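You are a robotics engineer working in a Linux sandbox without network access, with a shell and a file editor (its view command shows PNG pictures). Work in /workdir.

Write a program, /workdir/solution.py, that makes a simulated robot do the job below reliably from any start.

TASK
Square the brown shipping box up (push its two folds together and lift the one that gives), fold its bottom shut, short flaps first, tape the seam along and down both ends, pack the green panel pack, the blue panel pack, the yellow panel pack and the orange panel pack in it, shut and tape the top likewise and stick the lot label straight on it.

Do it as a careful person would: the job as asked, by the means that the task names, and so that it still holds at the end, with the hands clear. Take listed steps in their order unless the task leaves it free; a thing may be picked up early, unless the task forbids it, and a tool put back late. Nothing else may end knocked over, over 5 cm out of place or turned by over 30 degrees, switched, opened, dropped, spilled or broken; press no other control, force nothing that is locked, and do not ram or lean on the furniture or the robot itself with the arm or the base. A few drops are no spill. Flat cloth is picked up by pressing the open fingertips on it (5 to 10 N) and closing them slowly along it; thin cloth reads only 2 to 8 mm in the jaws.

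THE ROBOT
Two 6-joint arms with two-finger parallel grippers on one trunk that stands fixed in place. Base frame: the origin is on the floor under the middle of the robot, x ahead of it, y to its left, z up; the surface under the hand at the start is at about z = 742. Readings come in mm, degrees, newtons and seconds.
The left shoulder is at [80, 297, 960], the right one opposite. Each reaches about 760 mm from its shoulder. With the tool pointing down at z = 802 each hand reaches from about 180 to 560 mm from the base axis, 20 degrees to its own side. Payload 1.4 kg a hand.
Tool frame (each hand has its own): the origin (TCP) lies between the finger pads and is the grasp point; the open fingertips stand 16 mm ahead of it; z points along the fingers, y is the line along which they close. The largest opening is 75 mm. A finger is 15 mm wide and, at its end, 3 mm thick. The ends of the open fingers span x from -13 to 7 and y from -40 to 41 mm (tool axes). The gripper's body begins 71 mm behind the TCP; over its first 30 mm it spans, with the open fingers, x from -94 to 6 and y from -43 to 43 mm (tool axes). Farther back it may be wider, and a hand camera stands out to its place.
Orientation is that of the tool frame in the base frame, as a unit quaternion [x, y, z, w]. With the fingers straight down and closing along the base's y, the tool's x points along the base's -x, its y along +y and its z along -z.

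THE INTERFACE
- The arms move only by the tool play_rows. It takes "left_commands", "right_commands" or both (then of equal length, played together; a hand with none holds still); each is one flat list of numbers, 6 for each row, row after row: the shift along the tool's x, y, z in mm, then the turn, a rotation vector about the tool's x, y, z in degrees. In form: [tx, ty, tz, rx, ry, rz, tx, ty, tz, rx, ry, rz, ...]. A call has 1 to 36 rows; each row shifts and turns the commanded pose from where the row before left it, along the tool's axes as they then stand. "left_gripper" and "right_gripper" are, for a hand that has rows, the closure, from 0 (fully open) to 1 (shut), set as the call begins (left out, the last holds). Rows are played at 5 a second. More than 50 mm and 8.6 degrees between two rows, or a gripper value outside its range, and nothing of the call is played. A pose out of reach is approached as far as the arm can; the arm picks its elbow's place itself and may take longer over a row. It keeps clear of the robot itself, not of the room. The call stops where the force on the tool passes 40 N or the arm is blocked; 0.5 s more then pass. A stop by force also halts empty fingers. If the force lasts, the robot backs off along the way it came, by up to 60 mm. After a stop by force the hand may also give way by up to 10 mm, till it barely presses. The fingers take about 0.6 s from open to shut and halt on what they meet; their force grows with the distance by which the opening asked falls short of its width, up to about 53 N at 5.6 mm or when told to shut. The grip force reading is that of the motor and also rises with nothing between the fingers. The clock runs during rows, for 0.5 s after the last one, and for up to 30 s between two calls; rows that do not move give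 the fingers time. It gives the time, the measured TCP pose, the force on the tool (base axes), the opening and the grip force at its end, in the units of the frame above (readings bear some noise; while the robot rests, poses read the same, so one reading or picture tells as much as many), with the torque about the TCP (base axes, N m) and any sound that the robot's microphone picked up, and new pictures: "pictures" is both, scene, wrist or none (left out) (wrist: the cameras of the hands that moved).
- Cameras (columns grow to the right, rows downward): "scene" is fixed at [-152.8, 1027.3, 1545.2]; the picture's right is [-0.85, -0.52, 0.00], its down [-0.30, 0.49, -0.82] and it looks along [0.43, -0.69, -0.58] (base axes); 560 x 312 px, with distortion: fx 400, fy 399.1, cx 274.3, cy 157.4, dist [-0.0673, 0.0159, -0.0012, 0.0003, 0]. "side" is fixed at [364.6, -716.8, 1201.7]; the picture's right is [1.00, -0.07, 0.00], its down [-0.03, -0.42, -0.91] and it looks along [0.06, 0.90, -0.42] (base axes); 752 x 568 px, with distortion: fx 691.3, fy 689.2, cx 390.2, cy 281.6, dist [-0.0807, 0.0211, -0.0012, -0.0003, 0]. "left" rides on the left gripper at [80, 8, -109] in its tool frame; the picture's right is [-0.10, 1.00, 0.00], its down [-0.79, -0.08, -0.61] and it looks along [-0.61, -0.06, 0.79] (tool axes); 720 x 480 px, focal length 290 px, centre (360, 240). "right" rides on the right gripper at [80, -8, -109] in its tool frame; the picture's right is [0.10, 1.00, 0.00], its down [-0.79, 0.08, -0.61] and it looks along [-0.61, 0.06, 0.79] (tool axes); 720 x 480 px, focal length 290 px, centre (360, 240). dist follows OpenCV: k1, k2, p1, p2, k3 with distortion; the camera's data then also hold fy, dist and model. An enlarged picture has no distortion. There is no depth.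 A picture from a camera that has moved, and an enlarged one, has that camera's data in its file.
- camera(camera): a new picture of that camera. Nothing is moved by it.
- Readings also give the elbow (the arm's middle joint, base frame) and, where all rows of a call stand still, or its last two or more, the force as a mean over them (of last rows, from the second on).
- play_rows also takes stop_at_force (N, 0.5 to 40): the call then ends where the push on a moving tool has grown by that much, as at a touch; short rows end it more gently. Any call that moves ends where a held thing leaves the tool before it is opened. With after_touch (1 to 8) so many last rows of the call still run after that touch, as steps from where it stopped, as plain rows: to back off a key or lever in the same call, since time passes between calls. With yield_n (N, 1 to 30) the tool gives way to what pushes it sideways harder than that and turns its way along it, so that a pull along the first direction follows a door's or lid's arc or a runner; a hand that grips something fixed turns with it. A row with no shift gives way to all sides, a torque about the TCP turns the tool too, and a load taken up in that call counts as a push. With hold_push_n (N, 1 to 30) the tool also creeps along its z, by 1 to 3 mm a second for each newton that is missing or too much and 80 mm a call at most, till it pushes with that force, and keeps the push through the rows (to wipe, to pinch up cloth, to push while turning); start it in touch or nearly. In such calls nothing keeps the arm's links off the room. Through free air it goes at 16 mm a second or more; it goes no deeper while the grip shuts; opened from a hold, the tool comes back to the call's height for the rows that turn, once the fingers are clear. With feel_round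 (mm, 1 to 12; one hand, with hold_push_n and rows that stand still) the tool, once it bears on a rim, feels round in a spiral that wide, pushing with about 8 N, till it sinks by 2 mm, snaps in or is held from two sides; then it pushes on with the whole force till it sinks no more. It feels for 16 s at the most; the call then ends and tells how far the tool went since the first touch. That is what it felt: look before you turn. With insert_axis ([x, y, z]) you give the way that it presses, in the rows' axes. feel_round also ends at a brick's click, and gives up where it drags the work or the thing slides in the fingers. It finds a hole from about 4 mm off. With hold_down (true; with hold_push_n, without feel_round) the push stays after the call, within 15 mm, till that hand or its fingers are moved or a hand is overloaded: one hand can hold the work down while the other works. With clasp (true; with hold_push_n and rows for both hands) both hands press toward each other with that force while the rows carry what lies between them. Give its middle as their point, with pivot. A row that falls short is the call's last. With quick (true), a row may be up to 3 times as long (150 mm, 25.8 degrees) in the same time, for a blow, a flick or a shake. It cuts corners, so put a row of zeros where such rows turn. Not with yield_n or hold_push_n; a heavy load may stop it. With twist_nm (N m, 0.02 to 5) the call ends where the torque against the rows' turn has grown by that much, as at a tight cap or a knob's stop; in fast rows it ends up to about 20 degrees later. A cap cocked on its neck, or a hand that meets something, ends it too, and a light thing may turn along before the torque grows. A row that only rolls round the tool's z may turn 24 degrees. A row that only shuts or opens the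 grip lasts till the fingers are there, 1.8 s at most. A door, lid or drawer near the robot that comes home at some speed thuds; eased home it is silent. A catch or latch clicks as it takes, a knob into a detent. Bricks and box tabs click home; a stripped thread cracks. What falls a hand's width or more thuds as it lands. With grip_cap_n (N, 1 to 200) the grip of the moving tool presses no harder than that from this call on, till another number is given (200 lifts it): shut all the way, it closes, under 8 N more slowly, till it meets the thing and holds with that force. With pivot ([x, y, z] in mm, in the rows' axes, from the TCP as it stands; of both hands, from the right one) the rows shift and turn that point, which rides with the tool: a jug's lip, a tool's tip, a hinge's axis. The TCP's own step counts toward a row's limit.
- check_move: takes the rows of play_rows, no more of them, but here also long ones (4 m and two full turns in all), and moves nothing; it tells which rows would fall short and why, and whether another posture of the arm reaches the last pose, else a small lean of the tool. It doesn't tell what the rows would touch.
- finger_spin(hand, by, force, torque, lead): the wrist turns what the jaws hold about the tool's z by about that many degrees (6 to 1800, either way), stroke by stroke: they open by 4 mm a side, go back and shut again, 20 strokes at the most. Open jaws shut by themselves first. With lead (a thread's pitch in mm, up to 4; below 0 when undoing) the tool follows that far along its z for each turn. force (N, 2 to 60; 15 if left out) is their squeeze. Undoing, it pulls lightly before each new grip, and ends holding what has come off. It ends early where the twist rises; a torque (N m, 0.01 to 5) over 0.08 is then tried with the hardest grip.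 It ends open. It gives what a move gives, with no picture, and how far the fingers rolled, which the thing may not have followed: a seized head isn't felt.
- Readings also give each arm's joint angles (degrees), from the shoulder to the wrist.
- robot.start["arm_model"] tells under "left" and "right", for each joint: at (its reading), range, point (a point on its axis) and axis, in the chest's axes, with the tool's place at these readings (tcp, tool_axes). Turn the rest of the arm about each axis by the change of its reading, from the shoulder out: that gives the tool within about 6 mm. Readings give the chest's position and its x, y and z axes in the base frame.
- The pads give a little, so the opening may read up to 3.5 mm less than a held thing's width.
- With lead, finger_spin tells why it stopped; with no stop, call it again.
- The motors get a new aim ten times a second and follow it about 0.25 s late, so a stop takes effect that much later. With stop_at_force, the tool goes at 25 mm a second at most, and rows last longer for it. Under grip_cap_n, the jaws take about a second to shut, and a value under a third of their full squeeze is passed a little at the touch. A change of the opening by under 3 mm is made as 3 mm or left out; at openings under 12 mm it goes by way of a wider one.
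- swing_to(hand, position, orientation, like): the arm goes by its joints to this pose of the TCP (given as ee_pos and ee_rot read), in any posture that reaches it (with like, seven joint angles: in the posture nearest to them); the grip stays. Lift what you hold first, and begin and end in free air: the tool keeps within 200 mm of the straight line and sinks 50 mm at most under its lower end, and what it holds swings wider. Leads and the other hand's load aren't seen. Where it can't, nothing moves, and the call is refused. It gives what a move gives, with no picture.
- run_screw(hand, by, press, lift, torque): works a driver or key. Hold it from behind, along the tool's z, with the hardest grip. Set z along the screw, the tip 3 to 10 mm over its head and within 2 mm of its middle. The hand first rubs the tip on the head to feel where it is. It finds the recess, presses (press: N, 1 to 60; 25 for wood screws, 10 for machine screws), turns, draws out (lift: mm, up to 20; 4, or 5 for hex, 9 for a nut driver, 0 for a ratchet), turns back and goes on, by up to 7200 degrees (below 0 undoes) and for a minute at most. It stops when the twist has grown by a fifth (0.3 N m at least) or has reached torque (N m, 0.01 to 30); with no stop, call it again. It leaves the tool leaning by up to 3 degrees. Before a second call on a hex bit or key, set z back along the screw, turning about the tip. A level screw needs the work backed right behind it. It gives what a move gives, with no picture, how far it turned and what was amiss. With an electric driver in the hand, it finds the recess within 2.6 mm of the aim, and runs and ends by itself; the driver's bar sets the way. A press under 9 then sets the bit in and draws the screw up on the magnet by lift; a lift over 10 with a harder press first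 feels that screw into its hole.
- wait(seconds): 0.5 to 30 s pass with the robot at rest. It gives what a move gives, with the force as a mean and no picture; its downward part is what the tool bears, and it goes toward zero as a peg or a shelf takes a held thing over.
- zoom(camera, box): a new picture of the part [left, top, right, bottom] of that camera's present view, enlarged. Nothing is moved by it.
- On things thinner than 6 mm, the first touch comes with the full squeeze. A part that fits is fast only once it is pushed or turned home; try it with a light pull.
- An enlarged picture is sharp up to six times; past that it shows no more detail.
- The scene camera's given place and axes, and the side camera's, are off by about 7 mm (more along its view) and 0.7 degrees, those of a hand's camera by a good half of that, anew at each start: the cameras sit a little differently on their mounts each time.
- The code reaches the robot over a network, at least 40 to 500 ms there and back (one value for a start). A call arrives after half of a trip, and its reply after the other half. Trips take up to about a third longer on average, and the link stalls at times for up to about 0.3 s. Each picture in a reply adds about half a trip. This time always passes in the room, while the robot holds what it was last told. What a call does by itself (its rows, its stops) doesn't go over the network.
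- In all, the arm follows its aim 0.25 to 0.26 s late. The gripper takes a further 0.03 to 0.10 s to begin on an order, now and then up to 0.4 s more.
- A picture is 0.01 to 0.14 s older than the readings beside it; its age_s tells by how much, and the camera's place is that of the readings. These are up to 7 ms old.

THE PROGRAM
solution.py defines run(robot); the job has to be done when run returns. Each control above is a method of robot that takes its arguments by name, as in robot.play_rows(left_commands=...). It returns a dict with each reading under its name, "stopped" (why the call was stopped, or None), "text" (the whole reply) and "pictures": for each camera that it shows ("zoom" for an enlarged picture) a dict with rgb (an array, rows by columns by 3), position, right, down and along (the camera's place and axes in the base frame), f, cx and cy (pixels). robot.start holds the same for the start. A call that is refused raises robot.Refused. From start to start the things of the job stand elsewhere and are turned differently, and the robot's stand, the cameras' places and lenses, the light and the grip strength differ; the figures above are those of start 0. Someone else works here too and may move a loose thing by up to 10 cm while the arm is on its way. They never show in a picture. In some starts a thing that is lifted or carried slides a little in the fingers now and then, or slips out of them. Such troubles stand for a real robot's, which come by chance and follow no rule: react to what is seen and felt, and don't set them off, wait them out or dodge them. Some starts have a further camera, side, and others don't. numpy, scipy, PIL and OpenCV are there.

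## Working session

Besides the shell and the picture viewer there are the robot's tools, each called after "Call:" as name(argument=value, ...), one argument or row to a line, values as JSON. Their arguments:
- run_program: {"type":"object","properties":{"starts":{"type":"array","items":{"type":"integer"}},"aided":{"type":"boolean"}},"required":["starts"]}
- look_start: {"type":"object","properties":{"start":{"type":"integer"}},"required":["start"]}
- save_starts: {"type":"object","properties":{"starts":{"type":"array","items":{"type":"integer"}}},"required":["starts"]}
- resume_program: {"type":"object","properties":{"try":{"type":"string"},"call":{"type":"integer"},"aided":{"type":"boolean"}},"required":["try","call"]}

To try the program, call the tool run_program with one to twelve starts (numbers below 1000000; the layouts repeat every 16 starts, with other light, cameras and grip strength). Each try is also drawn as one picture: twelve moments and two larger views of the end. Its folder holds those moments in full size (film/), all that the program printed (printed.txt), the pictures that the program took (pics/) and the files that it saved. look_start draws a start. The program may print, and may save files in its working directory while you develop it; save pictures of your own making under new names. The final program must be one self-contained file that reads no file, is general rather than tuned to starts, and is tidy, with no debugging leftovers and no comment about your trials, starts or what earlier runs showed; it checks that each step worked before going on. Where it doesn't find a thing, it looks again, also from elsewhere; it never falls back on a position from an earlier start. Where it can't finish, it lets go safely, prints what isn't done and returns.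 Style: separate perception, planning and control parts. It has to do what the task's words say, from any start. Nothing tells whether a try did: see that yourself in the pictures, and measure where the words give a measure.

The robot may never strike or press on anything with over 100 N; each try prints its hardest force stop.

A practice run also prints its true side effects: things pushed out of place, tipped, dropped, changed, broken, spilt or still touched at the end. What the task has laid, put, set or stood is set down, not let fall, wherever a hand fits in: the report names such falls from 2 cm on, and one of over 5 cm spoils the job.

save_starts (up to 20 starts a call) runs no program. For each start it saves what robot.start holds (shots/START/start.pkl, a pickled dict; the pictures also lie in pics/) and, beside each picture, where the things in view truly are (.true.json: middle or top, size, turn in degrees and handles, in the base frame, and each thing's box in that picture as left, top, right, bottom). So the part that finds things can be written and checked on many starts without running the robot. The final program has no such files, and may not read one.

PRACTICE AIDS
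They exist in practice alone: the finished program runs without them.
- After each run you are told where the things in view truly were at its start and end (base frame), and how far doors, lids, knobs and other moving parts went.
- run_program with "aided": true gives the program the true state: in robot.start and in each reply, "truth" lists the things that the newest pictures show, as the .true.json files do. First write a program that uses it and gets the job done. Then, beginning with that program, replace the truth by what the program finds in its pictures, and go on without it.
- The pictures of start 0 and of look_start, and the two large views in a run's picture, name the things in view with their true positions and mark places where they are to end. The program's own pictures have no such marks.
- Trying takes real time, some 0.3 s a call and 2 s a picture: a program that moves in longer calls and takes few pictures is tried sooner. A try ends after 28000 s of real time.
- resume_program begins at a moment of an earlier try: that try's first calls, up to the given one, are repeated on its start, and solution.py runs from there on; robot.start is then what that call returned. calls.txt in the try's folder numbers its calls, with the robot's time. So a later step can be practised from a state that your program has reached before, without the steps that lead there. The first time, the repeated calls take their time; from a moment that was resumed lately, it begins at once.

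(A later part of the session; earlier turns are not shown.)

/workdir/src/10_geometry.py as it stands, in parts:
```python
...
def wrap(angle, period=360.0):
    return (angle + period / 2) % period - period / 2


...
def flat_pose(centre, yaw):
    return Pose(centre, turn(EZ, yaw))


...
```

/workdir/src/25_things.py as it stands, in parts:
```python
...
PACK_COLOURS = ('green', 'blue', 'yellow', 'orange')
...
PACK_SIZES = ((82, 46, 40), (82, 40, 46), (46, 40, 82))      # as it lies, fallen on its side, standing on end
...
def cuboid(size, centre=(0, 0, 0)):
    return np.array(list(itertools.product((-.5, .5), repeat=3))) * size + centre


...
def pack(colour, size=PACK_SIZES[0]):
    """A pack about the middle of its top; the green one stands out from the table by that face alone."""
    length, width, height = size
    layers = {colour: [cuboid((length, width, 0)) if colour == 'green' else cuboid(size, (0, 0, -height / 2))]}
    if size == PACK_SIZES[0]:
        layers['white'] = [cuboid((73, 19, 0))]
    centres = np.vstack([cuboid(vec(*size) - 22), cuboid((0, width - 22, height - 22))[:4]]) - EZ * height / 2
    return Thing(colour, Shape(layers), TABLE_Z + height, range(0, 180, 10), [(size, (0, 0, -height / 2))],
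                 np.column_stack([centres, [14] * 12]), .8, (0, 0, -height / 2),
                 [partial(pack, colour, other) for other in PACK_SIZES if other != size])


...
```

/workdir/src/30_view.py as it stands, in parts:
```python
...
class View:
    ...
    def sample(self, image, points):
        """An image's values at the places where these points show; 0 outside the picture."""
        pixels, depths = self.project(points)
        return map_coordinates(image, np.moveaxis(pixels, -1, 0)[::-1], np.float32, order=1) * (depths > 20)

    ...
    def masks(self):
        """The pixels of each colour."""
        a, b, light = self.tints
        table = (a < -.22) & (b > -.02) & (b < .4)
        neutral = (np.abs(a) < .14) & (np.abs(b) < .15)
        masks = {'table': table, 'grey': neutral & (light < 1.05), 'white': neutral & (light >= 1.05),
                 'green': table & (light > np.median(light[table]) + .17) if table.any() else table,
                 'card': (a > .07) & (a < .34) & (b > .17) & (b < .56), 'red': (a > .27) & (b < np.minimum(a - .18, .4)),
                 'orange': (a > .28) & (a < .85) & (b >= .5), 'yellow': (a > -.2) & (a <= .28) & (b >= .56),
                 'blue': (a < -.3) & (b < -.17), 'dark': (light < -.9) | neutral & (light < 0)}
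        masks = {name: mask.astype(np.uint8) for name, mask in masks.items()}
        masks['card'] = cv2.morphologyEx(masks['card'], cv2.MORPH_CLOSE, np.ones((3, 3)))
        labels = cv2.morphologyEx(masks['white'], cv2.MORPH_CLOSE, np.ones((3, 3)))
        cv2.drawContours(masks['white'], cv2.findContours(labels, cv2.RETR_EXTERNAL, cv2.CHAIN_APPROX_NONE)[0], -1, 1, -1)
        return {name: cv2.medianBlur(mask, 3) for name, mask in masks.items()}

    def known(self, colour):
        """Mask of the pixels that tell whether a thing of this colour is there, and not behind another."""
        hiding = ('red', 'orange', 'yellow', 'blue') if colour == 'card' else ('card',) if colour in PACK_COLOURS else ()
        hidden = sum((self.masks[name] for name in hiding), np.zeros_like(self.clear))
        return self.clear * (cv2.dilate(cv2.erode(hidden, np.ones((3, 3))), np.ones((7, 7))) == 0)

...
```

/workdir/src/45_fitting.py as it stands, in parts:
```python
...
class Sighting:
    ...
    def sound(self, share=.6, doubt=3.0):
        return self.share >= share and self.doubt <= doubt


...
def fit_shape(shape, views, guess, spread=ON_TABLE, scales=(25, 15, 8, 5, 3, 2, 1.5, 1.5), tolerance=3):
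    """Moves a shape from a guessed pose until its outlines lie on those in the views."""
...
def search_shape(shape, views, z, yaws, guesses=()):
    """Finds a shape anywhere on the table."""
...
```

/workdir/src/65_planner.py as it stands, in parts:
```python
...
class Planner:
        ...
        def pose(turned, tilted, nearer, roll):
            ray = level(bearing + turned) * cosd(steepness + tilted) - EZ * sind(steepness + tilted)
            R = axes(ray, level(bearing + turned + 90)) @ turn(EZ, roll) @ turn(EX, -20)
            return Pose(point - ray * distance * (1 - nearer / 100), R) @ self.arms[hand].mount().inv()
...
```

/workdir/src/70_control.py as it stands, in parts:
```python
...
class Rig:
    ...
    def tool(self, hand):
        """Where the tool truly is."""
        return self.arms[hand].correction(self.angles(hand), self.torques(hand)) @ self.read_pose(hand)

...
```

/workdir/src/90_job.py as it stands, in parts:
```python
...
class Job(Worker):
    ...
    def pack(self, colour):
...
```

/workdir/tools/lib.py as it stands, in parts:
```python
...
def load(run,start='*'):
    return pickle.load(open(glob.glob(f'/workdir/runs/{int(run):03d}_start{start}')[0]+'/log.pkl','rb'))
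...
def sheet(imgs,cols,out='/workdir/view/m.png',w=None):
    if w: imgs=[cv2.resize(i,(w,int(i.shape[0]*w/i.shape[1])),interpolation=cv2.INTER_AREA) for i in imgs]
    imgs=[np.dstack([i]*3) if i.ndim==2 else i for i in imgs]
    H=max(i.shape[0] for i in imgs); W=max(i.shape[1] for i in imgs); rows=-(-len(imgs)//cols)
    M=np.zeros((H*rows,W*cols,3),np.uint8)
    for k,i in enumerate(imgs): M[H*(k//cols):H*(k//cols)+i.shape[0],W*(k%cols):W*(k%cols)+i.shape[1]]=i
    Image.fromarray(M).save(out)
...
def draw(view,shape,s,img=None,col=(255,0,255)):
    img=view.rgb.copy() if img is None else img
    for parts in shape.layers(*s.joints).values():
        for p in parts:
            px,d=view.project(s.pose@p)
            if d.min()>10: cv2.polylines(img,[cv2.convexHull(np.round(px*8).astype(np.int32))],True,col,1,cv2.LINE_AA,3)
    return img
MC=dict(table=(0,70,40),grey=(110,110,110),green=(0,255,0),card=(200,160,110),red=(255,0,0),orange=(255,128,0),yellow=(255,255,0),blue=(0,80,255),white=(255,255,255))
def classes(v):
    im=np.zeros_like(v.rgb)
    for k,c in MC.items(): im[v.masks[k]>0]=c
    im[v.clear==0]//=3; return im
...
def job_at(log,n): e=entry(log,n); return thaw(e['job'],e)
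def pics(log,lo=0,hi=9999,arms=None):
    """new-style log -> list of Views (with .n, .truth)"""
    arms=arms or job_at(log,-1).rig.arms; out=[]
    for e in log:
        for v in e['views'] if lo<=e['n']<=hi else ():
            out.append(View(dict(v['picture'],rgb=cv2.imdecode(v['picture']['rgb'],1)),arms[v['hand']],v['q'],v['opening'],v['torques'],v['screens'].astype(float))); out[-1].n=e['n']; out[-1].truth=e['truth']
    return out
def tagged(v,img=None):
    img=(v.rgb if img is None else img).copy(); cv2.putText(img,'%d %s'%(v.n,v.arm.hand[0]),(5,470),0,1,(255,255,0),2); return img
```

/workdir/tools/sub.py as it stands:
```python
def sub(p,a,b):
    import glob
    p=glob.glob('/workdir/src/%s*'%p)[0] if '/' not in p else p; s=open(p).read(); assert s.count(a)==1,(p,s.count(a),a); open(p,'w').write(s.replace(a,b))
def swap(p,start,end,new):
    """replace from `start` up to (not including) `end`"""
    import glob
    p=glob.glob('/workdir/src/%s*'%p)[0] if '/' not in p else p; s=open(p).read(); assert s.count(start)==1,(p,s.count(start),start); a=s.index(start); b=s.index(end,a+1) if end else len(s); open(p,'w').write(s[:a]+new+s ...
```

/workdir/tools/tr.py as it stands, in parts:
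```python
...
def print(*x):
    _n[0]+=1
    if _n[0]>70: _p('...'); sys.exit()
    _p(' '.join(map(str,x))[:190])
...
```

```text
truly, parts that move: brown shipping box left bottom flap turns from 90 (shut) to 0 (open) degrees: 0 at the start, 0 to 169.6 on the way, 89.7 at the end; brown shipping box front bottom flap turns from 90 (shut) to 0 (open) degrees: 0 at the start, 0 to 90.4 on the way, 90 at the end; brown shipping box left wall turns from 90 (shut) to 0 (open) degrees: 2 at the start, 2 to 135 on the way, 87.4 at the end; brown shipping box back bottom flap turns from 90 (shut) to 0 (open) degrees: 0 at the start, 0 to 90.4 on the way, 90 at the end; brown shipping box right bottom flap turns from 90 (shut) to 0 (open) degrees: -0 at the start, -0 to 169.9 on the way, 89.7 at the end; brown shipping box left top flap turns from 90 (shut) to 0 (open) degrees: 0 at the start, 0 to 97.9 on the way, 90 at the end; brown shipping box front top flap turns from 90 (shut) to 0 (open) degrees: 0 at the start, -2.5 to 90.3 on the way, 90.3 at the end; brown shipping box back wall turns from 90 (shut) to 0 (open) degrees: 178 at the start, 45 to 178 on the way, 92.6 at the end
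[638] reached step 15 t 1455.0

start 103: the program ran to its end; ended at 469 s after 240 calls; force stops 0; side effects: none; picture: runs/083_start103/film.png
truly, at the start (base frame, mm): brown shipping box middle [363.0, -91.0, 744.0], turned -82.0 degrees; green panel pack middle [317.0, 171.0, 760.0], turned 103.0 degrees; brown shipping box inside top [319.0, -96.0, 820.0], turned -82.0 degrees; blue panel pack middle [550.0, 85.0, 760.0], turned -9.0 degrees; yellow panel pack middle [388.0, -400.0, 761.0], turned 53.0 degrees; orange panel pack middle [596.0, -414.0, 761.0], turned -40.0 degrees; lot label middle [493.0, 214.0, 815.0], turned -74.0 degrees; brown shipping box back bottom flap middle [294.0, -251.0, 753.0], turned to 0.0 degrees (shut 90.0, open 0.0); brown shipping box right bottom flap middle [303.0, -285.0, 746.0], turned to -0.0 degrees (shut 90.0, open 0.0); brown shipping box back wall middle [383.0, -239.0, 753.0], turned to 178.0 degrees (shut 90.0, open 0.0); brown shipping box right wall middle [387.0, -274.0, 746.0], turned to 2.0 degrees (shut 90.0, open 0.0); brown shipping box back top flap middle [471.0, -228.0, 753.0], turned to 0.0 degrees (shut 90.0, open 0.0); brown shipping box front bottom flap middle [275.0, -102.0, 744.0], turned to 0.0 degrees (shut 90.0, open 0.0); brown shipping box right top flap middle [471.0, -263.0, 746.0], turned to -0.0 degrees (shut 90.0, open 0.0); brown shipping box left bottom flap middle [274.0, -67.0, 750.0], turned to 0.0 degrees (shut 90.0, open 0.0); brown shipping box left wall middle [358.0, -56.0, 750.0], turned to 2.0 degrees (shut 90.0, open 0.0)
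truly, at the end (base frame, mm): brown shipping box middle [433.0, -104.0, 744.0], turned -104.0 degrees; green panel pack middle [321.0, 241.0, 760.0], turned 122.0 degrees; brown shipping box inside top [390.0, -93.0, 820.0], turned -104.0 degrees; blue panel pack middle [500.0, 358.0, 760.0], turned 9.0 degrees; yellow panel pack middle [381.0, -441.0, 760.0], turned 156.0 degrees; orange panel pack middle [596.0, -414.0, 761.0], turned -40.0 degrees; lot label middle [493.0, 214.0, 815.0], turned -74.0 degrees; brown shipping box back bottom flap middle [341.0, -106.0, 895.0], turned to -0.0 degrees (shut 90.0, open 0.0); brown shipping box back wall middle [427.0, -128.0, 895.0], turned to 99.5 degrees (shut 90.0, open 0.0); brown shipping box right wall middle [402.0, -225.0, 819.0], turned to 80.5 degrees (shut 90.0, open 0.0); brown shipping box right bottom flap middle [320.0, -203.0, 819.0], turned to 1.4 degrees (shut 90.0, open 0.0); brown shipping box left bottom flap middle [376.0, 13.0, 820.0], turned to -0.0 degrees (shut 90.0, open 0.0); brown shipping box back top flap middle [513.0, -150.0, 895.0], turned to 0.0 degrees (shut 90.0, open 0.0); brown shipping box left wall middle [458.0, -8.0, 820.0], turned to 80.5 degrees (shut 90.0, open 0.0); brown shipping box right top flap middle [485.0, -246.0, 819.0], turned to -0.0 degrees (shut 90.0, open 0.0); brown shipping box left top flap middle [540.0, -29.0, 820.0], turned to 0.0 degrees (shut 90.0, open 0.0)
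truly, parts that move: brown shipping box back bottom flap turns from 90 (shut) to 0 (open) degrees: 0 at the start, 0 to 0 on the way, -0 at the end; brown shipping box right bottom flap turns from 90 (shut) to 0 (open) degrees: -0 at the start, -0 to 1.4 on the way, 1.4 at the end; brown shipping box back wall turns from 90 (shut) to 0 (open) degrees: 178 at the start, 45 to 178 on the way, 99.5 at the end; brown shipping box right wall turns from 90 (shut) to 0 (open) degrees: 2 at the start, 2 to 135 on the way, 80.5 at the end; brown shipping box back top flap turns from 90 (shut) to 0 (open) degrees: 0 at the start, 0 to 0 on the way, 0 at the end; brown shipping box front bottom flap turns from 90 (shut) to 0 (open) degrees: 0 at the start, 0 to 0.1 on the way, 0.1 at the end; brown shipping box right top flap turns from 90 (shut) to 0 (open) degrees: -0 at the start, -0 to -0 on the way, -0 at the end; brown shipping box left bottom flap turns from 90 (shut) to 0 (open) degrees: 0 at the start, 0 to 0 on the way, -0 at the end
[170] Trying again: there is no room or reach to stand the box up.
[184] Trying again: there is no room or reach to stand the box up.
[198] Trying again: there is no room or reach to stand the box up.
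[212] Trying again: there is no room or reach to stand the box up.
[226] Trying again: there is no room or reach to stand the box up.
[240] EXC step 2 Setback('there is no room or reach to stand the box up')
[240] ['persist:1871', 'stand_up:2196', 'move_box:2203', 'w:2551', 'need:1371']
```

```bash
cd /workdir; python3 tools/tr.py 083 99 @6 345 -t green | cut -c1-170 | head -40; python3 tools/tr.py 083 99 373 392 -t green -a -h| cut -c1-170
```

```text
288 729s flip    green(283,133,760)y-1 t0
       STEP 6 pack the green panel pack | need grip the green panel pack -1.79
292 736s move_pack>take_pack>take    
       see green [279.2 132.  779.5] -1.3 [] share 0.85 doubt 1.29
299 749s take_pack>take>grip L   green(283,132,760)y-1 t0
301 750s take_pack>take>check_load    
       load True [-5.1  0.1 -4. ]
302 753s move_pack>take_pack>take L   green(280,133,816)y-1 t1
       need put the green panel pack aside 20.0
303 757s set_down>go>travel L   green(282,341,821)y-35 t1
305 758s move_pack>set_down>check_load    
       load False [-5.1  0.1 -4. ]
306 761s pack>move_pack>set_down L   green(283,342,774)y-35 t1
307 763s pack>move_pack>set_down L   green(282,342,765)y-35 t1
308 764s set_down>release>shift L   green(282,342,764)y-35 t1
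309 766s set_down>release>grip L   green(282,342,760)y-35 t0
312 768s pack>move_pack>set_down    
       see green [364.4 426.5 822.4] 123.6 [] share 0.96 doubt 2.74 | need grip the green panel pack 20.0
315 773s pack>take_pack>take    
       see green [276.7 374.9 821.7] 145.4 [] share 0.9 doubt 2.68 | need grip the green panel pack 20.0
318 777s pack>take_pack>take    
       see green [279.2 339.6 779.8] 145.0 [] share 0.85 doubt 1.35 | need grip the green panel pack 20.0
321 781s pack>take_pack>take    
       see green [257.6 241.2 785.8] 87.9 [] share 0.72 doubt 2.47 | need grip the green panel pack -6.56
324 790s pack>take_pack>take    
       see green [290.7 169.5 821.8] 13.5 [] share 0.75 doubt 2.33 | need grip the green panel pack 20.0
327 796s pack>take_pack>take    
       see green [257.4 316.3 821.5] 145.8 [] share 0.96 doubt 2.8 | need grip the green panel pack 20.0
330 801s pack>take_pack>take    
       see green [299.1 231.  786. ] 115.8 [] share 0.76 doubt 2.79 | PRINT Trying again: the green panel pack does not stay put.
331 805s recover LR   
       need grip the green panel pack 0.81
334 808s move_pack>take_pack>take    
       see green [568.7 252.5 785.7] 94.2 [] share 0.83 doubt 2.99 | need grip the green panel pack 20.0
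337 814s move_pack>take_pack>take    
       see green [534.4 190.5 785.9] 94.0 [] share 0.92 doubt 2.21 | need grip the green panel pack -1.6
340 823s move_pack>take_pack>take    
       see green [565.9 108.9 785.9] 158.5 [] share 0.75 doubt 1.47 | need grip the green panel pack 14.93
343 830s move_pack>take_pack>take    
       see green NOT FOUND
373 878s move_pack>take_pack>take    green(282,342,760)y-35 t0
       see green [289.8 171.4 822. ] 94.2 [] share 0.91 doubt 2.89 | PRINT Trying again: the green panel pack does not stay put.
374 882s recover LR  l[263,241,909] F[0,0,0] w58.1 r[197,-148,1022] F[-1,0,0] w74.9 
       need grip the green panel pack 9.77
375 887s take>go>travel L  l[288,168,897] F[2,-1,1] w58.1 
376 888s take_pack>take>look L  l[288,168,897] F[0,0,-1] w58.1 
377 888s pack>take_pack>take    
       see green [543.2 190.3 785.8] 81.1 [] share 0.76 doubt 2.17 | need grip the green panel pack 4.42
378 892s take>go>travel L  l[544,190,866] F[-6,1,0] w58.1 
379 894s take_pack>take>look L  l[545,190,868] F[-2,1,0] w58.1 
380 894s pack>take_pack>take    
       see green [554.   75.2 786. ] 78.7 [] share 0.91 doubt 2.75 | need grip the green panel pack 2.7
381 900s take>go>travel L  l[558,73,918] F[-1,-1,0] w58.1  left hand out of reach, approached as far as the arm can:row 20 (row 20: the arm can't take that pose from this
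       PRINT Trying again: a move was out of reach.
382 902s recover LR  l[558,73,919] F[0,0,-1] w58.1 r[197,-148,1026] F[0,0,0] w74.9 
       need grip the green panel pack 2.7
383 903s go>travel>resync    
384 904s take>go>travel L  l[554,69,840] F[4,-1,-1] w58.1 
385 906s take_pack>take>look L  l[553,69,839] F[1,-1,0] w58.1 
386 906s pack>take_pack>take    
       see green [552.7  -2.6 786. ] 94.5 [] share 0.79 doubt 2.49 | PRINT Trying again: there is no room or reach to grip the green panel pack.
387 909s recover LR  l[552,71,835] F[5,-1,0] w58.1 r[197,-148,1027] F[0,1,0] w74.9 
       need grip the green panel pack 3.85
388 915s take>go>travel L  l[554,-6,850] F[4,-3,0] w58.1 
389 916s take_pack>take>look L  l[554,-5,850] F[0,0,-1] w58.1 
390 916s move_pack>take_pack>take    
       see green [600.3  91.1 780. ] 5.7 [] share 0.7 doubt 2.41 | PRINT Trying again: there is no room or reach to grip the green panel pack.
391 920s recover LR  l[554,-5,850] F[0,1,-1] w58.1 r[197,-148,1027] F[0,0,-1] w74.9 
       
       PRINT EXC step 6 Setback('there is no room or reach to push the green panel pack clear')
       PRINT ['move_pack:2107', 'free_pack:2096', 'freeing:1598', 'w:2551', 'need:1371']
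```

```bash
cd /workdir && cat > /tmp/a.py <<'E'
exec(open('/workdir/tools/lib.py').read())
L=load(83,99); V=pics(L,309,326)
sheet([tagged(v) for v in V[:4]]+[classes(v) for v in V[:4]],4,w=480)
E
python3 /tmp/a.py
```

```text
(no output)
```

View /workdir/view/m.png

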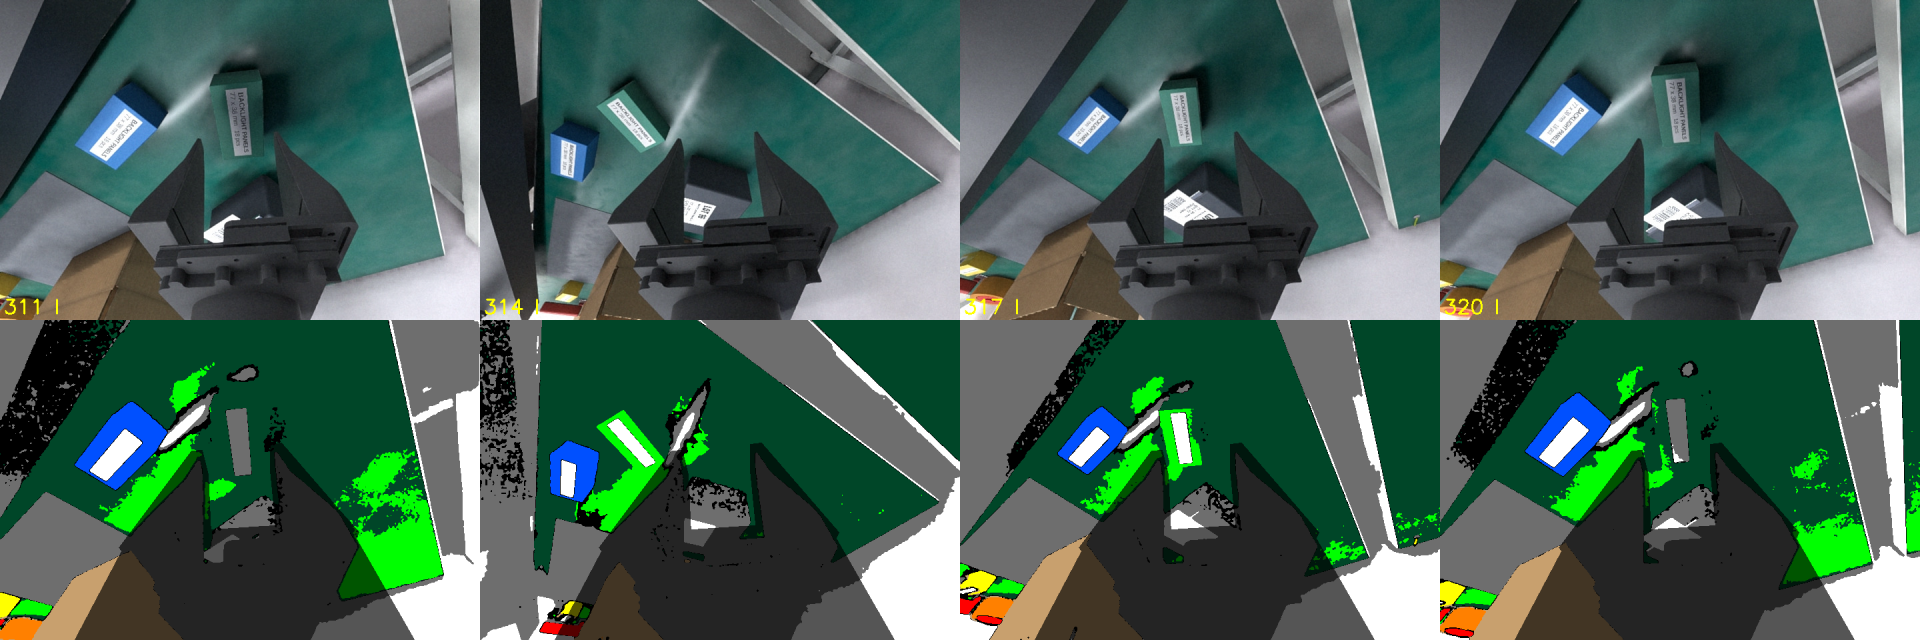

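```bash
cd /workdir && cat > tools/packviews.py <<'E'
exec(open('/workdir/tools/lib.py').read())
out=[]
for d in sorted(glob.glob('/workdir/runs/*_start*')):
    run,st=os.path.basename(d).split('_start')
    if int(run)<int(sys.argv[1]) or not os.path.exists(d+'/log.pkl'): continue
    L=load(run,st); seen=0
    for k,e in enumerate(L[:-1]):
        if e['views'] and len(e['where'])>1 and e['where'][-2] in('take','set_down') and any(s.startswith('see ') and s.split()[1] in PACK_COLOURS for s in L[k+1]['say']):
            c=[s.split()[1] for s in L[k+1]['say'] if s.startswith('see ')][0]
            t=L[k+1]['truth'].get(c+' panel pack')
            if not t or c+' panel pack' not in e['fresh']: continue
            j=job_at(L,e['n']); v=pics(L,e['n'],e['n'],j.rig.arms)[0]
            v.tag=f'{run}_{st}:{e["n"]}'; v.colour=c; v.t=t; v.truth=None
            if np.linalg.norm(v.tool.p[:2]-t['centre'][:2])<110: out.append(v)
pickle.dump(out,open('/tmp/packviews.pkl','wb')); print(len(out))
E
python3 tools/packviews.py 68; cat > /tmp/a.py <<'E'
exec(open('/workdir/tools/lib.py').read())
np.set_printoptions(precision=2)
V=pickle.load(open('/tmp/packviews.pkl','rb'))
for v in V:
    if v.colour!='green' or v.t['tilt']>5: continue
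    th=pack('green'); s=fit_shape(th.shape,[v],flat_pose((*v.t['centre'][:2],th.z),v.t['yaw']))
    P=s.pose if s.share>.7 else flat_pose((v.t['centre'][0]-3,v.t['centre'][1]-2,th.z),v.t['yaw'])
    f=lambda ys,z=0,xs=np.linspace(-34,34,20):np.array([np.median(v.sample(t,pts)[v.sample(v.clear,pts)>.5]) for pts in [P@np.array([(x,y,z) for x in xs for y in ys])] for t in v.tints])
    tb=v.masks['table']>0; med=np.array([np.median(t[tb]) for t in v.tints])
    print(v.tag,'%.2f'%s.share,'top',f((-17,17)),'label',f((-7,0,7)),'near',f((-45,45),-40),'med',med)
E
python3 /tmp/a.py 2>/dev/null
```

```text
273
068_42:245 1.00 top [-0.6   0.16  1.02] label [0.02 0.02 1.41] near [-0.66  0.11  0.42] med [-0.6   0.11  0.72]
068_42:248 0.98 top [-0.6   0.16  0.97] label [0.02 0.02 1.45] near [-0.51  0.08  0.44] med [-0.57  0.1   0.68]
068_42:263 1.00 top [-0.61  0.16  0.86] label [0.02 0.02 1.36] near [-0.67  0.09  0.35] med [-0.67  0.11  0.53]
068_44:267 0.77 top [-0.55  0.13  0.85] label [0.01 0.   1.37] near [-0.31  0.07  0.53] med [-0.57  0.1   0.78]
068_46:240 1.00 top [-0.72  0.17  0.85] label [0.01 0.01 1.36] near [-1.    0.11  0.22] med [-0.73  0.1   0.47]
068_46:254 1.00 top [-0.71  0.17  0.76] label [0.01 0.01 1.28] near [-0.9   0.1   0.25] med [-0.68  0.1   0.52]
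068_46:257 1.00 top [-0.67  0.17  0.89] label [0.01 0.02 1.38] near [-0.65  0.09  0.29] med [-0.63  0.1   0.57]
072_71:153 1.00 top [-0.57  0.17  0.76] label [0.03 0.02 1.27] near [-0.45  0.09  0.31] med [-0.62  0.12  0.37]
072_71:187 0.98 top [-0.57  0.16  0.79] label [0.03 0.03 1.29] near [-0.46  0.09  0.4 ] med [-0.61  0.12  0.44]
072_71:201 0.77 top [-0.63  0.17  0.7 ] label [0.03 0.03 1.09] near [-0.54  0.1   0.41] med [-0.68  0.12  0.4 ]
072_71:365 1.00 top [-0.62  0.17  0.85] label [0.03 0.03 1.36] near [-0.56  0.11  0.3 ] med [-0.66  0.12  0.43]
072_75:284 1.00 top [-0.69  0.17  0.89] label [0.02 0.02 1.35] near [-0.24  0.05  0.31] med [-0.66  0.12  0.57]
072_75:299 0.83 top [-0.66  0.18  0.83] label [0.02 0.02 1.34] near [-0.47  0.09  0.3 ] med [-0.53  0.1   0.61]
072_75:302 0.98 top [-0.62  0.17  0.93] label [0.02 0.02 1.38] near [-0.42  0.09  0.41] med [-0.53  0.1   0.63]
072_78:266 1.00 top [-0.69  0.17  0.83] label [0.02 0.   1.33] near [-0.92  0.11  0.2 ] med [-0.69  0.1   0.41]
072_78:281 0.96 top [-0.69  0.17  0.68] label [ 0.02 -0.    1.17] near [-0.88  0.11  0.14] med [-0.67  0.1   0.41]
072_78:284 1.00 top [-0.64  0.16  0.9 ] label [0.02 0.   1.37] near [-0.61  0.09  0.26] med [-0.6   0.1   0.55]
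073_67:359 1.00 top [-0.7   0.17  0.9 ] label [0.01 0.   1.4 ] near [-0.79  0.11  0.24] med [-0.68  0.1   0.45]
073_67:374 0.88 top [-0.69  0.16  0.78] label [ 0.   -0.01  1.26] near [-0.81  0.09  0.24] med [-0.75  0.1   0.43]
073_67:377 1.00 top [-0.67  0.16  0.71] label [ 0.   -0.    1.23] near [-0.72  0.09  0.13] med [-0.71  0.1   0.33]
073_69:262 0.96 top [-0.56  0.16  1.12] label [0.01 0.03 1.59] near [-0.46  0.09  0.64] med [-0.73  0.12  0.68]
073_72:258 1.00 top [-0.64  0.17  0.92] label [0.01 0.02 1.4 ] near [-0.51  0.09  0.41] med [-0.46  0.09  0.66]
073_79:268 1.00 top [-0.67  0.17  0.98] label [0.01 0.02 1.47] near [-0.3   0.01  0.26] med [-0.53  0.09  0.68]
073_80:243 0.93 top [-0.63  0.17  0.96] label [0.01 0.02 1.44] near [-0.44  0.1   0.4 ] med [-0.59  0.1   0.61]
073_94:314 1.00 top [-0.68  0.16  0.89] label [-0.06 -0.01  1.37] near [-0.84  0.1   0.24] med [-0.67  0.1   0.54]
073_94:328 0.96 top [-0.68  0.17  0.73] label [-0.01 -0.    1.22] near [-0.82  0.1   0.23] med [-0.62  0.1   0.48]
073_94:331 1.00 top [-0.64  0.16  0.83] label [-0.02 -0.01  1.28] near [-0.61  0.1   0.25] med [-0.61  0.1   0.53]
073_94:365 1.00 top [-0.64  0.16  0.84] label [-0.02 -0.01  1.29] near [-0.6   0.1   0.26] med [-0.6   0.1   0.51]
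075_81:287 1.00 top [-0.58  0.15  0.95] label [0.   0.01 1.48] near [-0.52  0.09  0.58] med [-0.6   0.1   0.64]
075_86:291 1.00 top [-0.6   0.16  0.97] label [0.01 0.   1.46] near [-0.56  0.1   0.62] med [-0.65  0.11  0.66]
075_89:81 0.72 top [-0.71  0.18  0.83] label [0.02 0.03 1.35] near [-0.81  0.09  0.08] med [-0.64  0.11  0.7 ]
075_89:90 0.78 top [-0.71  0.18  1.13] label [0.01 0.02 1.59] near [-0.57  0.11  0.41] med [-0.69  0.11  0.48]
075_89:93 0.97 top [-0.66  0.18  0.92] label [0.02 0.03 1.45] near [-0.73  0.09  0.21] med [-0.7   0.12  0.67]
075_89:108 0.90 top [-0.69  0.19  0.94] label [0.02 0.03 1.42] near [-0.68  0.1   0.42] med [-0.78  0.12  0.59]
075_89:381 0.96 top [-0.69  0.19  0.86] label [0.02 0.04 1.32] near [-0.7   0.12  0.31] med [-0.81  0.13  0.47]
075_92:295 1.00 top [-0.6   0.16  1.01] label [0.02 0.02 1.53] near [-0.52  0.08  0.56] med [-0.64  0.1   0.57]
075_93:318 0.95 top [-0.67  0.17  0.92] label [0.01 0.01 1.43] near [-0.9   0.08 -0.09] med [-0.6   0.1   0.66]
083_100:359 0.90 top [-0.65  0.17  0.85] label [0.01 0.01 1.32] near [-0.48  0.07  0.21] med [-0.7   0.11  0.41]
083_101:293 0.98 top [-0.57  0.15  0.99] label [0.01 0.01 1.45] near [-0.54  0.08  0.5 ] med [-0.71  0.1   0.52]
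083_103:139 1.00 top [-0.58  0.15  0.93] label [0.04 0.01 1.42] near [-0.52  0.08  0.39] med [-0.63  0.1   0.5 ]
083_103:159 1.00 top [-0.61  0.17  0.74] label [0.04 0.02 1.17] near [-0.54  0.09  0.32] med [-0.7   0.11  0.39]
083_104:296 1.00 top [-0.64  0.15  0.96] label [-0.01 -0.01  1.41] near [-0.5   0.08  0.44] med [-0.48  0.08  0.66]
083_106:319 0.98 top [-0.58  0.15  0.86] label [0.01 0.01 1.32] near [-0.28  0.06  0.58] med [-0.64  0.11  0.6 ]
083_108:308 0.93 top [-0.57  0.15  0.73] label [0.01 0.01 1.24] near [-0.34  0.06  0.27] med [-0.59  0.1   0.5 ]
083_109:267 0.98 top [-0.69  0.18  0.72] label [0.04 0.01 1.26] near [-0.97  0.11 -0.21] med [-0.64  0.11  0.45]
083_110:339 0.94 top [-0.76  0.16  0.93] label [-0.    0.    1.44] near [-1.18  0.11  0.4 ] med [-0.74  0.1   0.62]
083_110:358 0.89 top [-0.72  0.16  0.88] label [-0.    0.    1.36] near [-0.92  0.08  0.41] med [-0.65  0.09  0.67]
083_110:361 0.93 top [-0.7   0.16  0.89] label [-0.   0.   1.4] near [-0.64  0.07  0.57] med [-0.66  0.09  0.6 ]
083_111:309 1.00 top [-0.68  0.17  0.91] label [0.01 0.01 1.41] near [-0.27  0.01  0.25] med [-0.55  0.09  0.63]
083_96:273 0.91 top [-0.6   0.16  0.78] label [0.01 0.01 1.25] near [-0.37  0.1   0.29] med [-0.64  0.1   0.4 ]
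083_98:314 0.97 top [-0.65  0.16  0.91] label [0.02 0.03 1.34] near [-0.51  0.1   0.4 ] med [-0.75  0.11  0.57]
083_99:291 0.85 top [-0.63  0.17  0.69] label [0.03 0.03 1.14] near [-0.51  0.09  0.26] med [-0.75  0.12  0.3 ]
083_99:311 0.27 top [-0.57  0.14  0.37] label [ 0.01 -0.01  0.65] near [-0.33  0.05  0.5 ] med [-0.64  0.11  0.49]
083_99:317 0.87 top [-0.5   0.14  0.81] label [0.02 0.03 1.2 ] near [-0.5   0.08  0.34] med [-0.68  0.11  0.43]
083_99:320 0.27 top [-0.57  0.14  0.51] label [0.02 0.01 0.94] near [-0.58  0.06  0.27] med [-0.65  0.11  0.47]
083_99:323 0.17 top [-0.72  0.16  0.24] label [0.01 0.02 0.68] near [-0.82  0.1   0.01] med [-0.65  0.11  0.48]
083_99:329 0.12 top [-0.59  0.14  0.35] label [0.01 0.01 0.75] near [-0.47  0.08  0.23] med [-0.63  0.11  0.48]
083_99:333 0.00 top [nan nan nan] label [nan nan nan] near [nan nan nan] med [-0.59  0.11  0.38]
083_99:369 0.28 top [-0.59  0.14  0.45] label [0.01 0.02 0.92] near [-0.35  0.06  0.41] med [-0.66  0.11  0.41]
083_99:372 0.00 top [-0.72  0.16  0.23] label [0.01 0.01 0.64] near [-0.96  0.1  -0.04] med [-0.64  0.11  0.42]
```

```bash
cd /workdir && cat > /tmp/a.py <<'E'
exec(open('/workdir/tools/lib.py').read())
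V=pickle.load(open('/tmp/packviews.pkl','rb'))
tags=['083_99:311','083_99:323','083_103:139','075_89:81']
im=[];fe=[];ms=[]
for tg in tags:
    v=[v for v in V if v.tag==tg][0]
    run,n=tg.split(':'); d='/workdir/runs/'+run.replace('_','_start')
    for f in glob.glob(d+'/pics/*_left.png'):
        if abs(int(os.path.basename(f)[:3])-int(n))<40:
            x=np.array(Image.open(f).convert('RGB'))
            if np.abs(x.astype(int)-v.rgb).mean()<4: v.rgb=x; print('png',tg)
    v.__dict__.pop('tints',None); v.__dict__.pop('masks',None)
    r,g,b=np.moveaxis(cv2.GaussianBlur(v.rgb.astype(np.float32),(0,0),1.5)/v.arm.grey,-1,0)
    hue=(g-b)/np.maximum(g-r,.05); tb=v.masks['table']>0; hue-=np.median(hue[tb])
    im.append(v.rgb); fe.append(np.uint8(np.clip(100+hue*800,0,255))*tb.astype(np.uint8)); ms.append(cv2.medianBlur(np.uint8(255*(tb&(hue>.06))),5))
sheet(im+fe+ms,4,w=480)
E
python3 /tmp/a.py
```

```text
png 083_99:311
png 083_99:323
png 083_103:139
png 075_89:81
```

View /workdir/view/m.png

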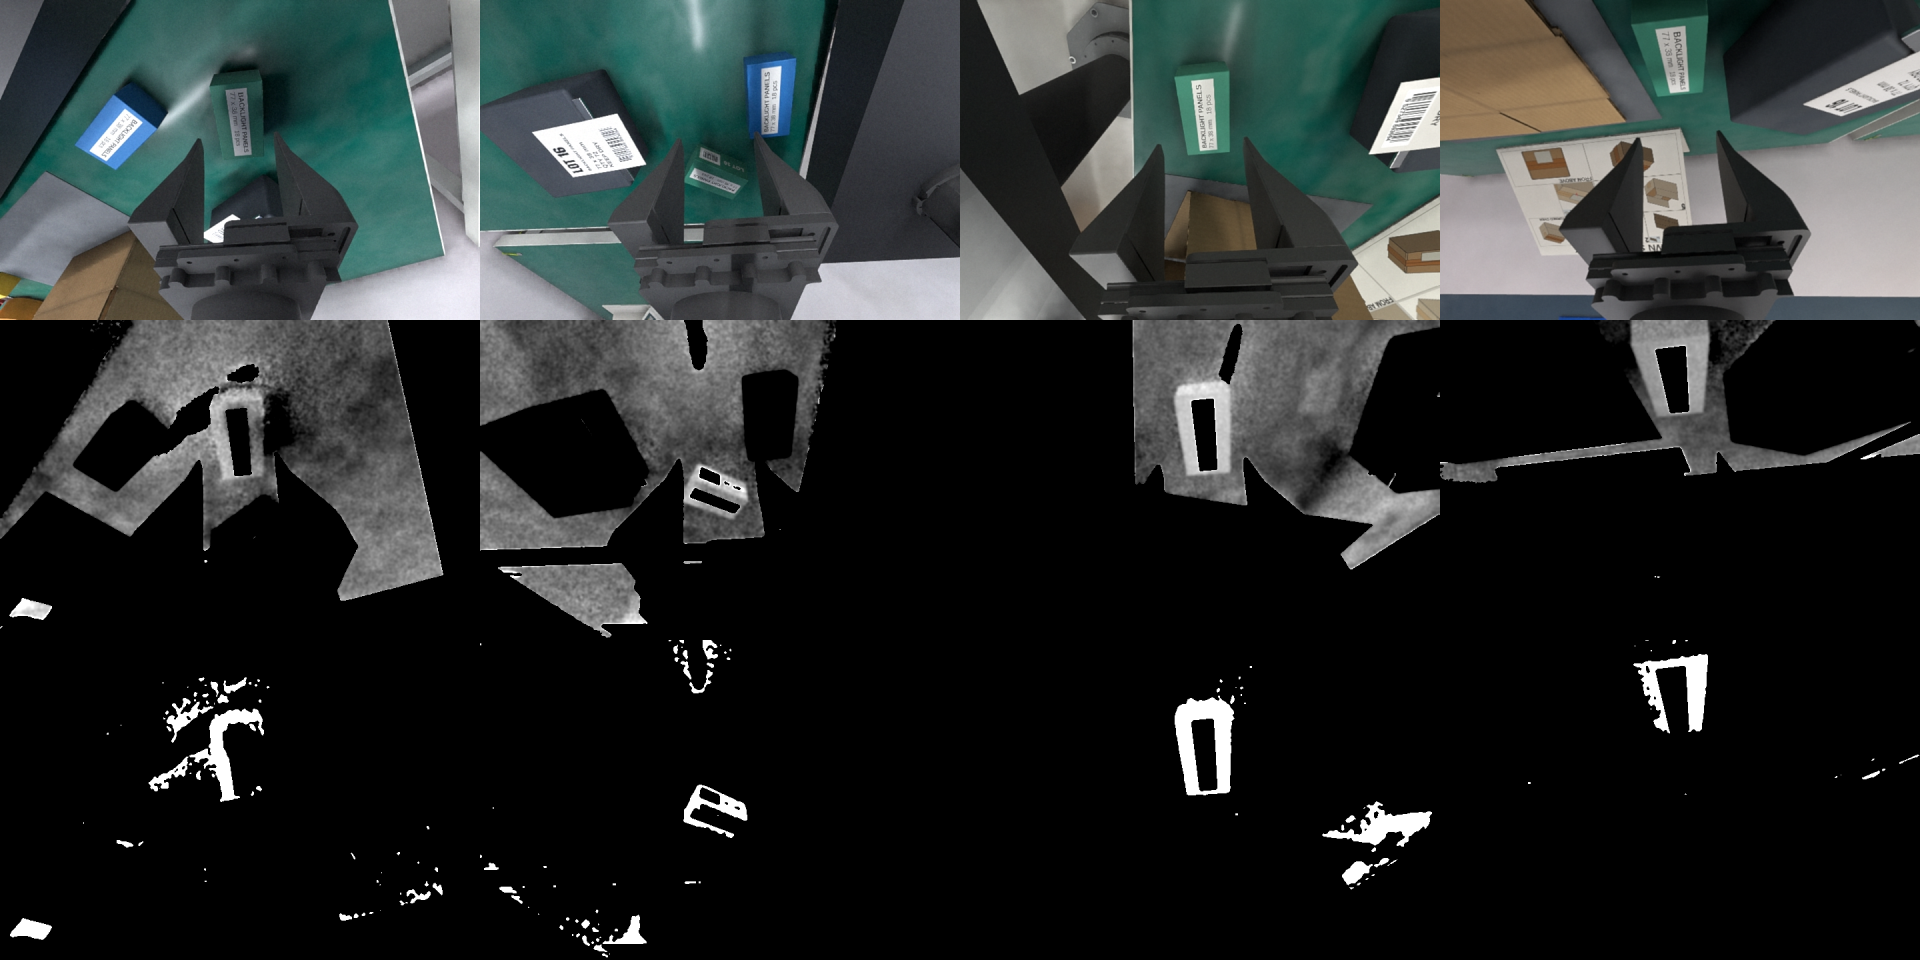

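```bash
cd /workdir && grep -n "'grey'\|'dark'\|'white'" src/*.py | cut -c1-140; cat tools/surveys.py; cat > /tmp/e.py <<'E'
exec(open('/workdir/tools/sub.py').read())
swap('30',"        masks = {'table': table,","    def known(","""        masks = {'table': table, 'not green': ~table, 'neutral': neutral, 'white': neutral & (light >= 1.05),
                 'green': table & (light > np.median(light[table]) + .17) if table.any() else table,
                 'card': (a > .07) & (a < .34) & (b > .17) & (b < .56), 'red': (a > .27) & (b < np.minimum(a - .18, .4)),
                 'orange': (a > .28) & (a < .85) & (b >= .5), 'yellow': (a > -.2) & (a <= .28) & (b >= .56), 'blue': (a < -.3) & (b < -.17)}
        masks = {name: mask.astype(np.uint8) for name, mask in masks.items()}
        for name in ('card', 'neutral'):
            masks[name] = cv2.morphologyEx(masks[name], cv2.MORPH_CLOSE, np.ones((3, 3)))
        labels = cv2.morphologyEx(masks['white'], cv2.MORPH_CLOSE, np.ones((3, 3)))
        cv2.drawContours(masks['white'], cv2.findContours(labels, cv2.RETR_EXTERNAL, cv2.CHAIN_APPROX_NONE)[0], -1, 1, -1)
        return {name: cv2.medianBlur(mask, 3) for name, mask in masks.items()}

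""")
swap('25','    """A pack about the middle','    centres = ','''    """A pack about the middle of its top; the green one stands out from the table by its label, or else by its lighter top."""
    length, width, height = size
    layers, label = {colour: [cuboid(size, (0, 0, -height / 2))]}, [cuboid((73, 19, 0))]
    if colour == 'green':
        layers = {'not green': label} if size == PACK_SIZES[0] else {colour: [cuboid((length, width, 0))]}
    if size == PACK_SIZES[0]:
        layers['neutral'] = label
''')
E
python3 /tmp/e.py; cat > /tmp/a.py <<'E'
exec(open('/workdir/tools/lib.py').read())
V=pickle.load(open('/tmp/packviews.pkl','rb'))
res={c:[] for c in PACK_COLOURS}; fp=[]
for k,v in enumerate(V):
    if v.t['tilt']>5: continue
    th=pack(v.colour); T=flat_pose((*v.t['centre'][:2],th.z),v.t['yaw']); s=fit_shape(th.shape,[v],T@flat_pose((4,-4,0),4))
    res[v.colour].append((s.share,s.doubt,abs(wrap(s.pose.yaw-T.yaw)),s.length))
    if not s.sound(.8): print(v.tag,v.colour,'%.2f %.1f'%(s.share,s.doubt),s.pose.p-T.p)
    if v.colour in('yellow','orange') and k%2:
        g=pack('green'); s=search_shape(g.shape,[v],g.z,g.yaws); fp.append((round(s.share,2),round(s.doubt,1),round(s.length),v.tag))
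    v.outlines={}; v.__dict__.pop('masks'); v.__dict__.pop('tints')
np.set_printoptions(precision=2)
for c,r in res.items(): print(c,len(r),np.percentile(r,(0,5,50,95,100),axis=0).T)
print([tuple(map(str,f)) for f in sorted(fp)[::-1][:10]],len(fp))
E
time python3 /tmp/a.py
```

```text
src/25_things.py:104:        layers['white'] = [cuboid((73, 19, 0))]
src/25_things.py:122:    return Thing('lot label', Shape({'white': [cuboid(LABEL_SIZE)]}), LABEL_Z, range(-180, 0, 10),
src/30_view.py:62:        masks = {'table': table, 'grey': neutral & (light < 1.05), 'white': neutral & (light >= 1.05),
src/30_view.py:66:                 'blue': (a < -.3) & (b < -.17), 'dark': (light < -.9) | neutral & (light < 0)}
src/30_view.py:69:        labels = cv2.morphologyEx(masks['white'], cv2.MORPH_CLOSE, np.ones((3, 3)))
src/30_view.py:70:        cv2.drawContours(masks['white'], cv2.findContours(labels, cv2.RETR_EXTERNAL, cv2.CHAIN_APPROX_NONE)[0], -1, 1, -1)
exec(open('/workdir/tools/lib.py').read())
for d in sorted(glob.glob('/workdir/runs/*_start*'))[int(sys.argv[2])::2]:
    r,s=os.path.basename(d).split('_start')
    if int(r)<int(sys.argv[1]) or not os.path.exists(d+'/log.pkl'): continue
    log=pickle.load(open(d+'/log.pkl','rb'))
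    if log[0]['n']: continue
    ns=[e['n'] for e in log if e['where'][:2]==['survey','look_around'] and e['n']<45]
    arms=job_at(log,ns[1]).rig.arms; vs=pics(log,ns[0],ns[-1],arms); sc=Scene(); out=[]
    def note():
        o=[]
        for n in sc:
            f=recognise(sc[n],vs); o.append('%.2f'%f[1].share if f else ' -- ')
            if f: sc.put(f[0],at_height(f[1].pose,f[0].z))
        return ' '.join(o)
    a=note(); e=height_error(sc,vs)
    for arm in arms.values(): arm.errors[8]-=e
    for v in vs: v.place()
    b=note(); T=log[0]['truth']; T={**entry(log,ns[-1])['truth'],**T}
    off=[np.linalg.norm(sc[c].pose.p[:2]-T[c+' panel pack']['centre'][:2]) for c in PACK_COLOURS if sc[c].pose and c+' panel pack' in T]
    print(r,s,a,'| %.1f |'%e,b,np.array(off),flush=True)
068_42:245 green 0.51 5.2 [11.2 11.  -0. ]
075_89:90 green 1.00 3.2 [-2.6  3.8 -0. ]
083_106:319 green 0.55 1.5 [ 1.7 -0.8 -0.1]
083_99:333 green 0.00 60.0 [ 1.  -5.6  0. ]
green 60 [[  0.     0.98   1.     1.     1.  ]
 [  1.29   1.32   1.36   2.09  60.  ]
 [  0.     0.02   0.35   0.69  19.6 ]
 [  0.   203.24 346.1  352.83 355.26]]
blue 65 [[  0.91   1.     1.     1.     1.  ]
 [  0.96   1.06   1.17   1.53   2.3 ]
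 [  0.01   0.04   0.23   0.64   0.75]
 [309.6  327.16 435.3  445.51 453.4 ]]
yellow 73 [[  1.     1.     1.     1.     1.  ]
 [  1.09   1.11   1.2    1.25   1.83]
 [  0.02   0.04   0.24   0.82   0.97]
 [284.68 389.34 438.13 444.94 512.12]]
orange 72 [[  0.85   0.96   1.     1.     1.  ]
 [  1.02   1.1    1.19   1.33   1.62]
 [  0.     0.02   0.26   0.92   1.29]
 [333.66 374.99 432.49 444.55 444.98]]
[('1.0', '4.9', '128', '068_41:76'), ('1.0', '4.4', '143', '070_57:77'), ('1.0', '2.7', '120', '073_94:443'), ('0.93', '3.0', '341', '072_78:58'), ('0.93', '3.0', '340', '083_110:425'), ('0.87', '3.2', '143', '075_82:77'), ('0.87', '1.8', '133', '072_75:74'), ('0.85', '2.6', '146', '072_75:380'), ('0.81', '1.5', '172', '068_42:122'), ('0.8', '3.0', '129', '075_90:163')] 72
real	0m17.373s
user	0m16.768s
sys	0m0.998s
```

```bash
cd /workdir && sed -i 's/grey=(110,110,110)/neutral=(110,110,110)/' tools/lib.py && cat > /tmp/a.py <<'E'
exec(open('/workdir/tools/lib.py').read())
V={v.tag:v for v in pickle.load(open('/tmp/packviews.pkl','rb'))}
im=[];cl=[]; th=pack('green')
for tg in ['083_106:319','068_42:245','072_78:58','083_110:425','073_94:443','072_75:74']:
    v=V[tg]; T=flat_pose((*v.t['centre'][:2],th.z),v.t['yaw'])
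    s=fit_shape(th.shape,[v],T@flat_pose((4,-4,0),4)) if v.colour=='green' else search_shape(th.shape,[v],th.z,th.yaws)
    print(tg,s.pose.p,v.pose.p); im.append(draw(v,th.shape,s)); cl.append(draw(v,th.shape,s,classes(v)))
sheet(im[:3]+cl[:3]+im[3:],3,w=480)
E
python3 /tmp/a.py
```

```text
083_106:319 [337.7 257.2 779.9] [339.7 343.  963.5]
068_42:245 [322.2 351.  780. ] [340.3 348.2 958.9]
072_78:58 [ 598.1 -138.6  780.4] [ 313.2 -363.4  935.3]
083_110:425 [600.2 -76.2 780.1] [ 255.7 -370.   964.8]
073_94:443 [ 678.6 -366.9  779.9] [ 424.6 -319.1  948.8]
072_75:74 [ 358.7 -237.4  780. ] [ 344.3 -366.4  923.3]
```

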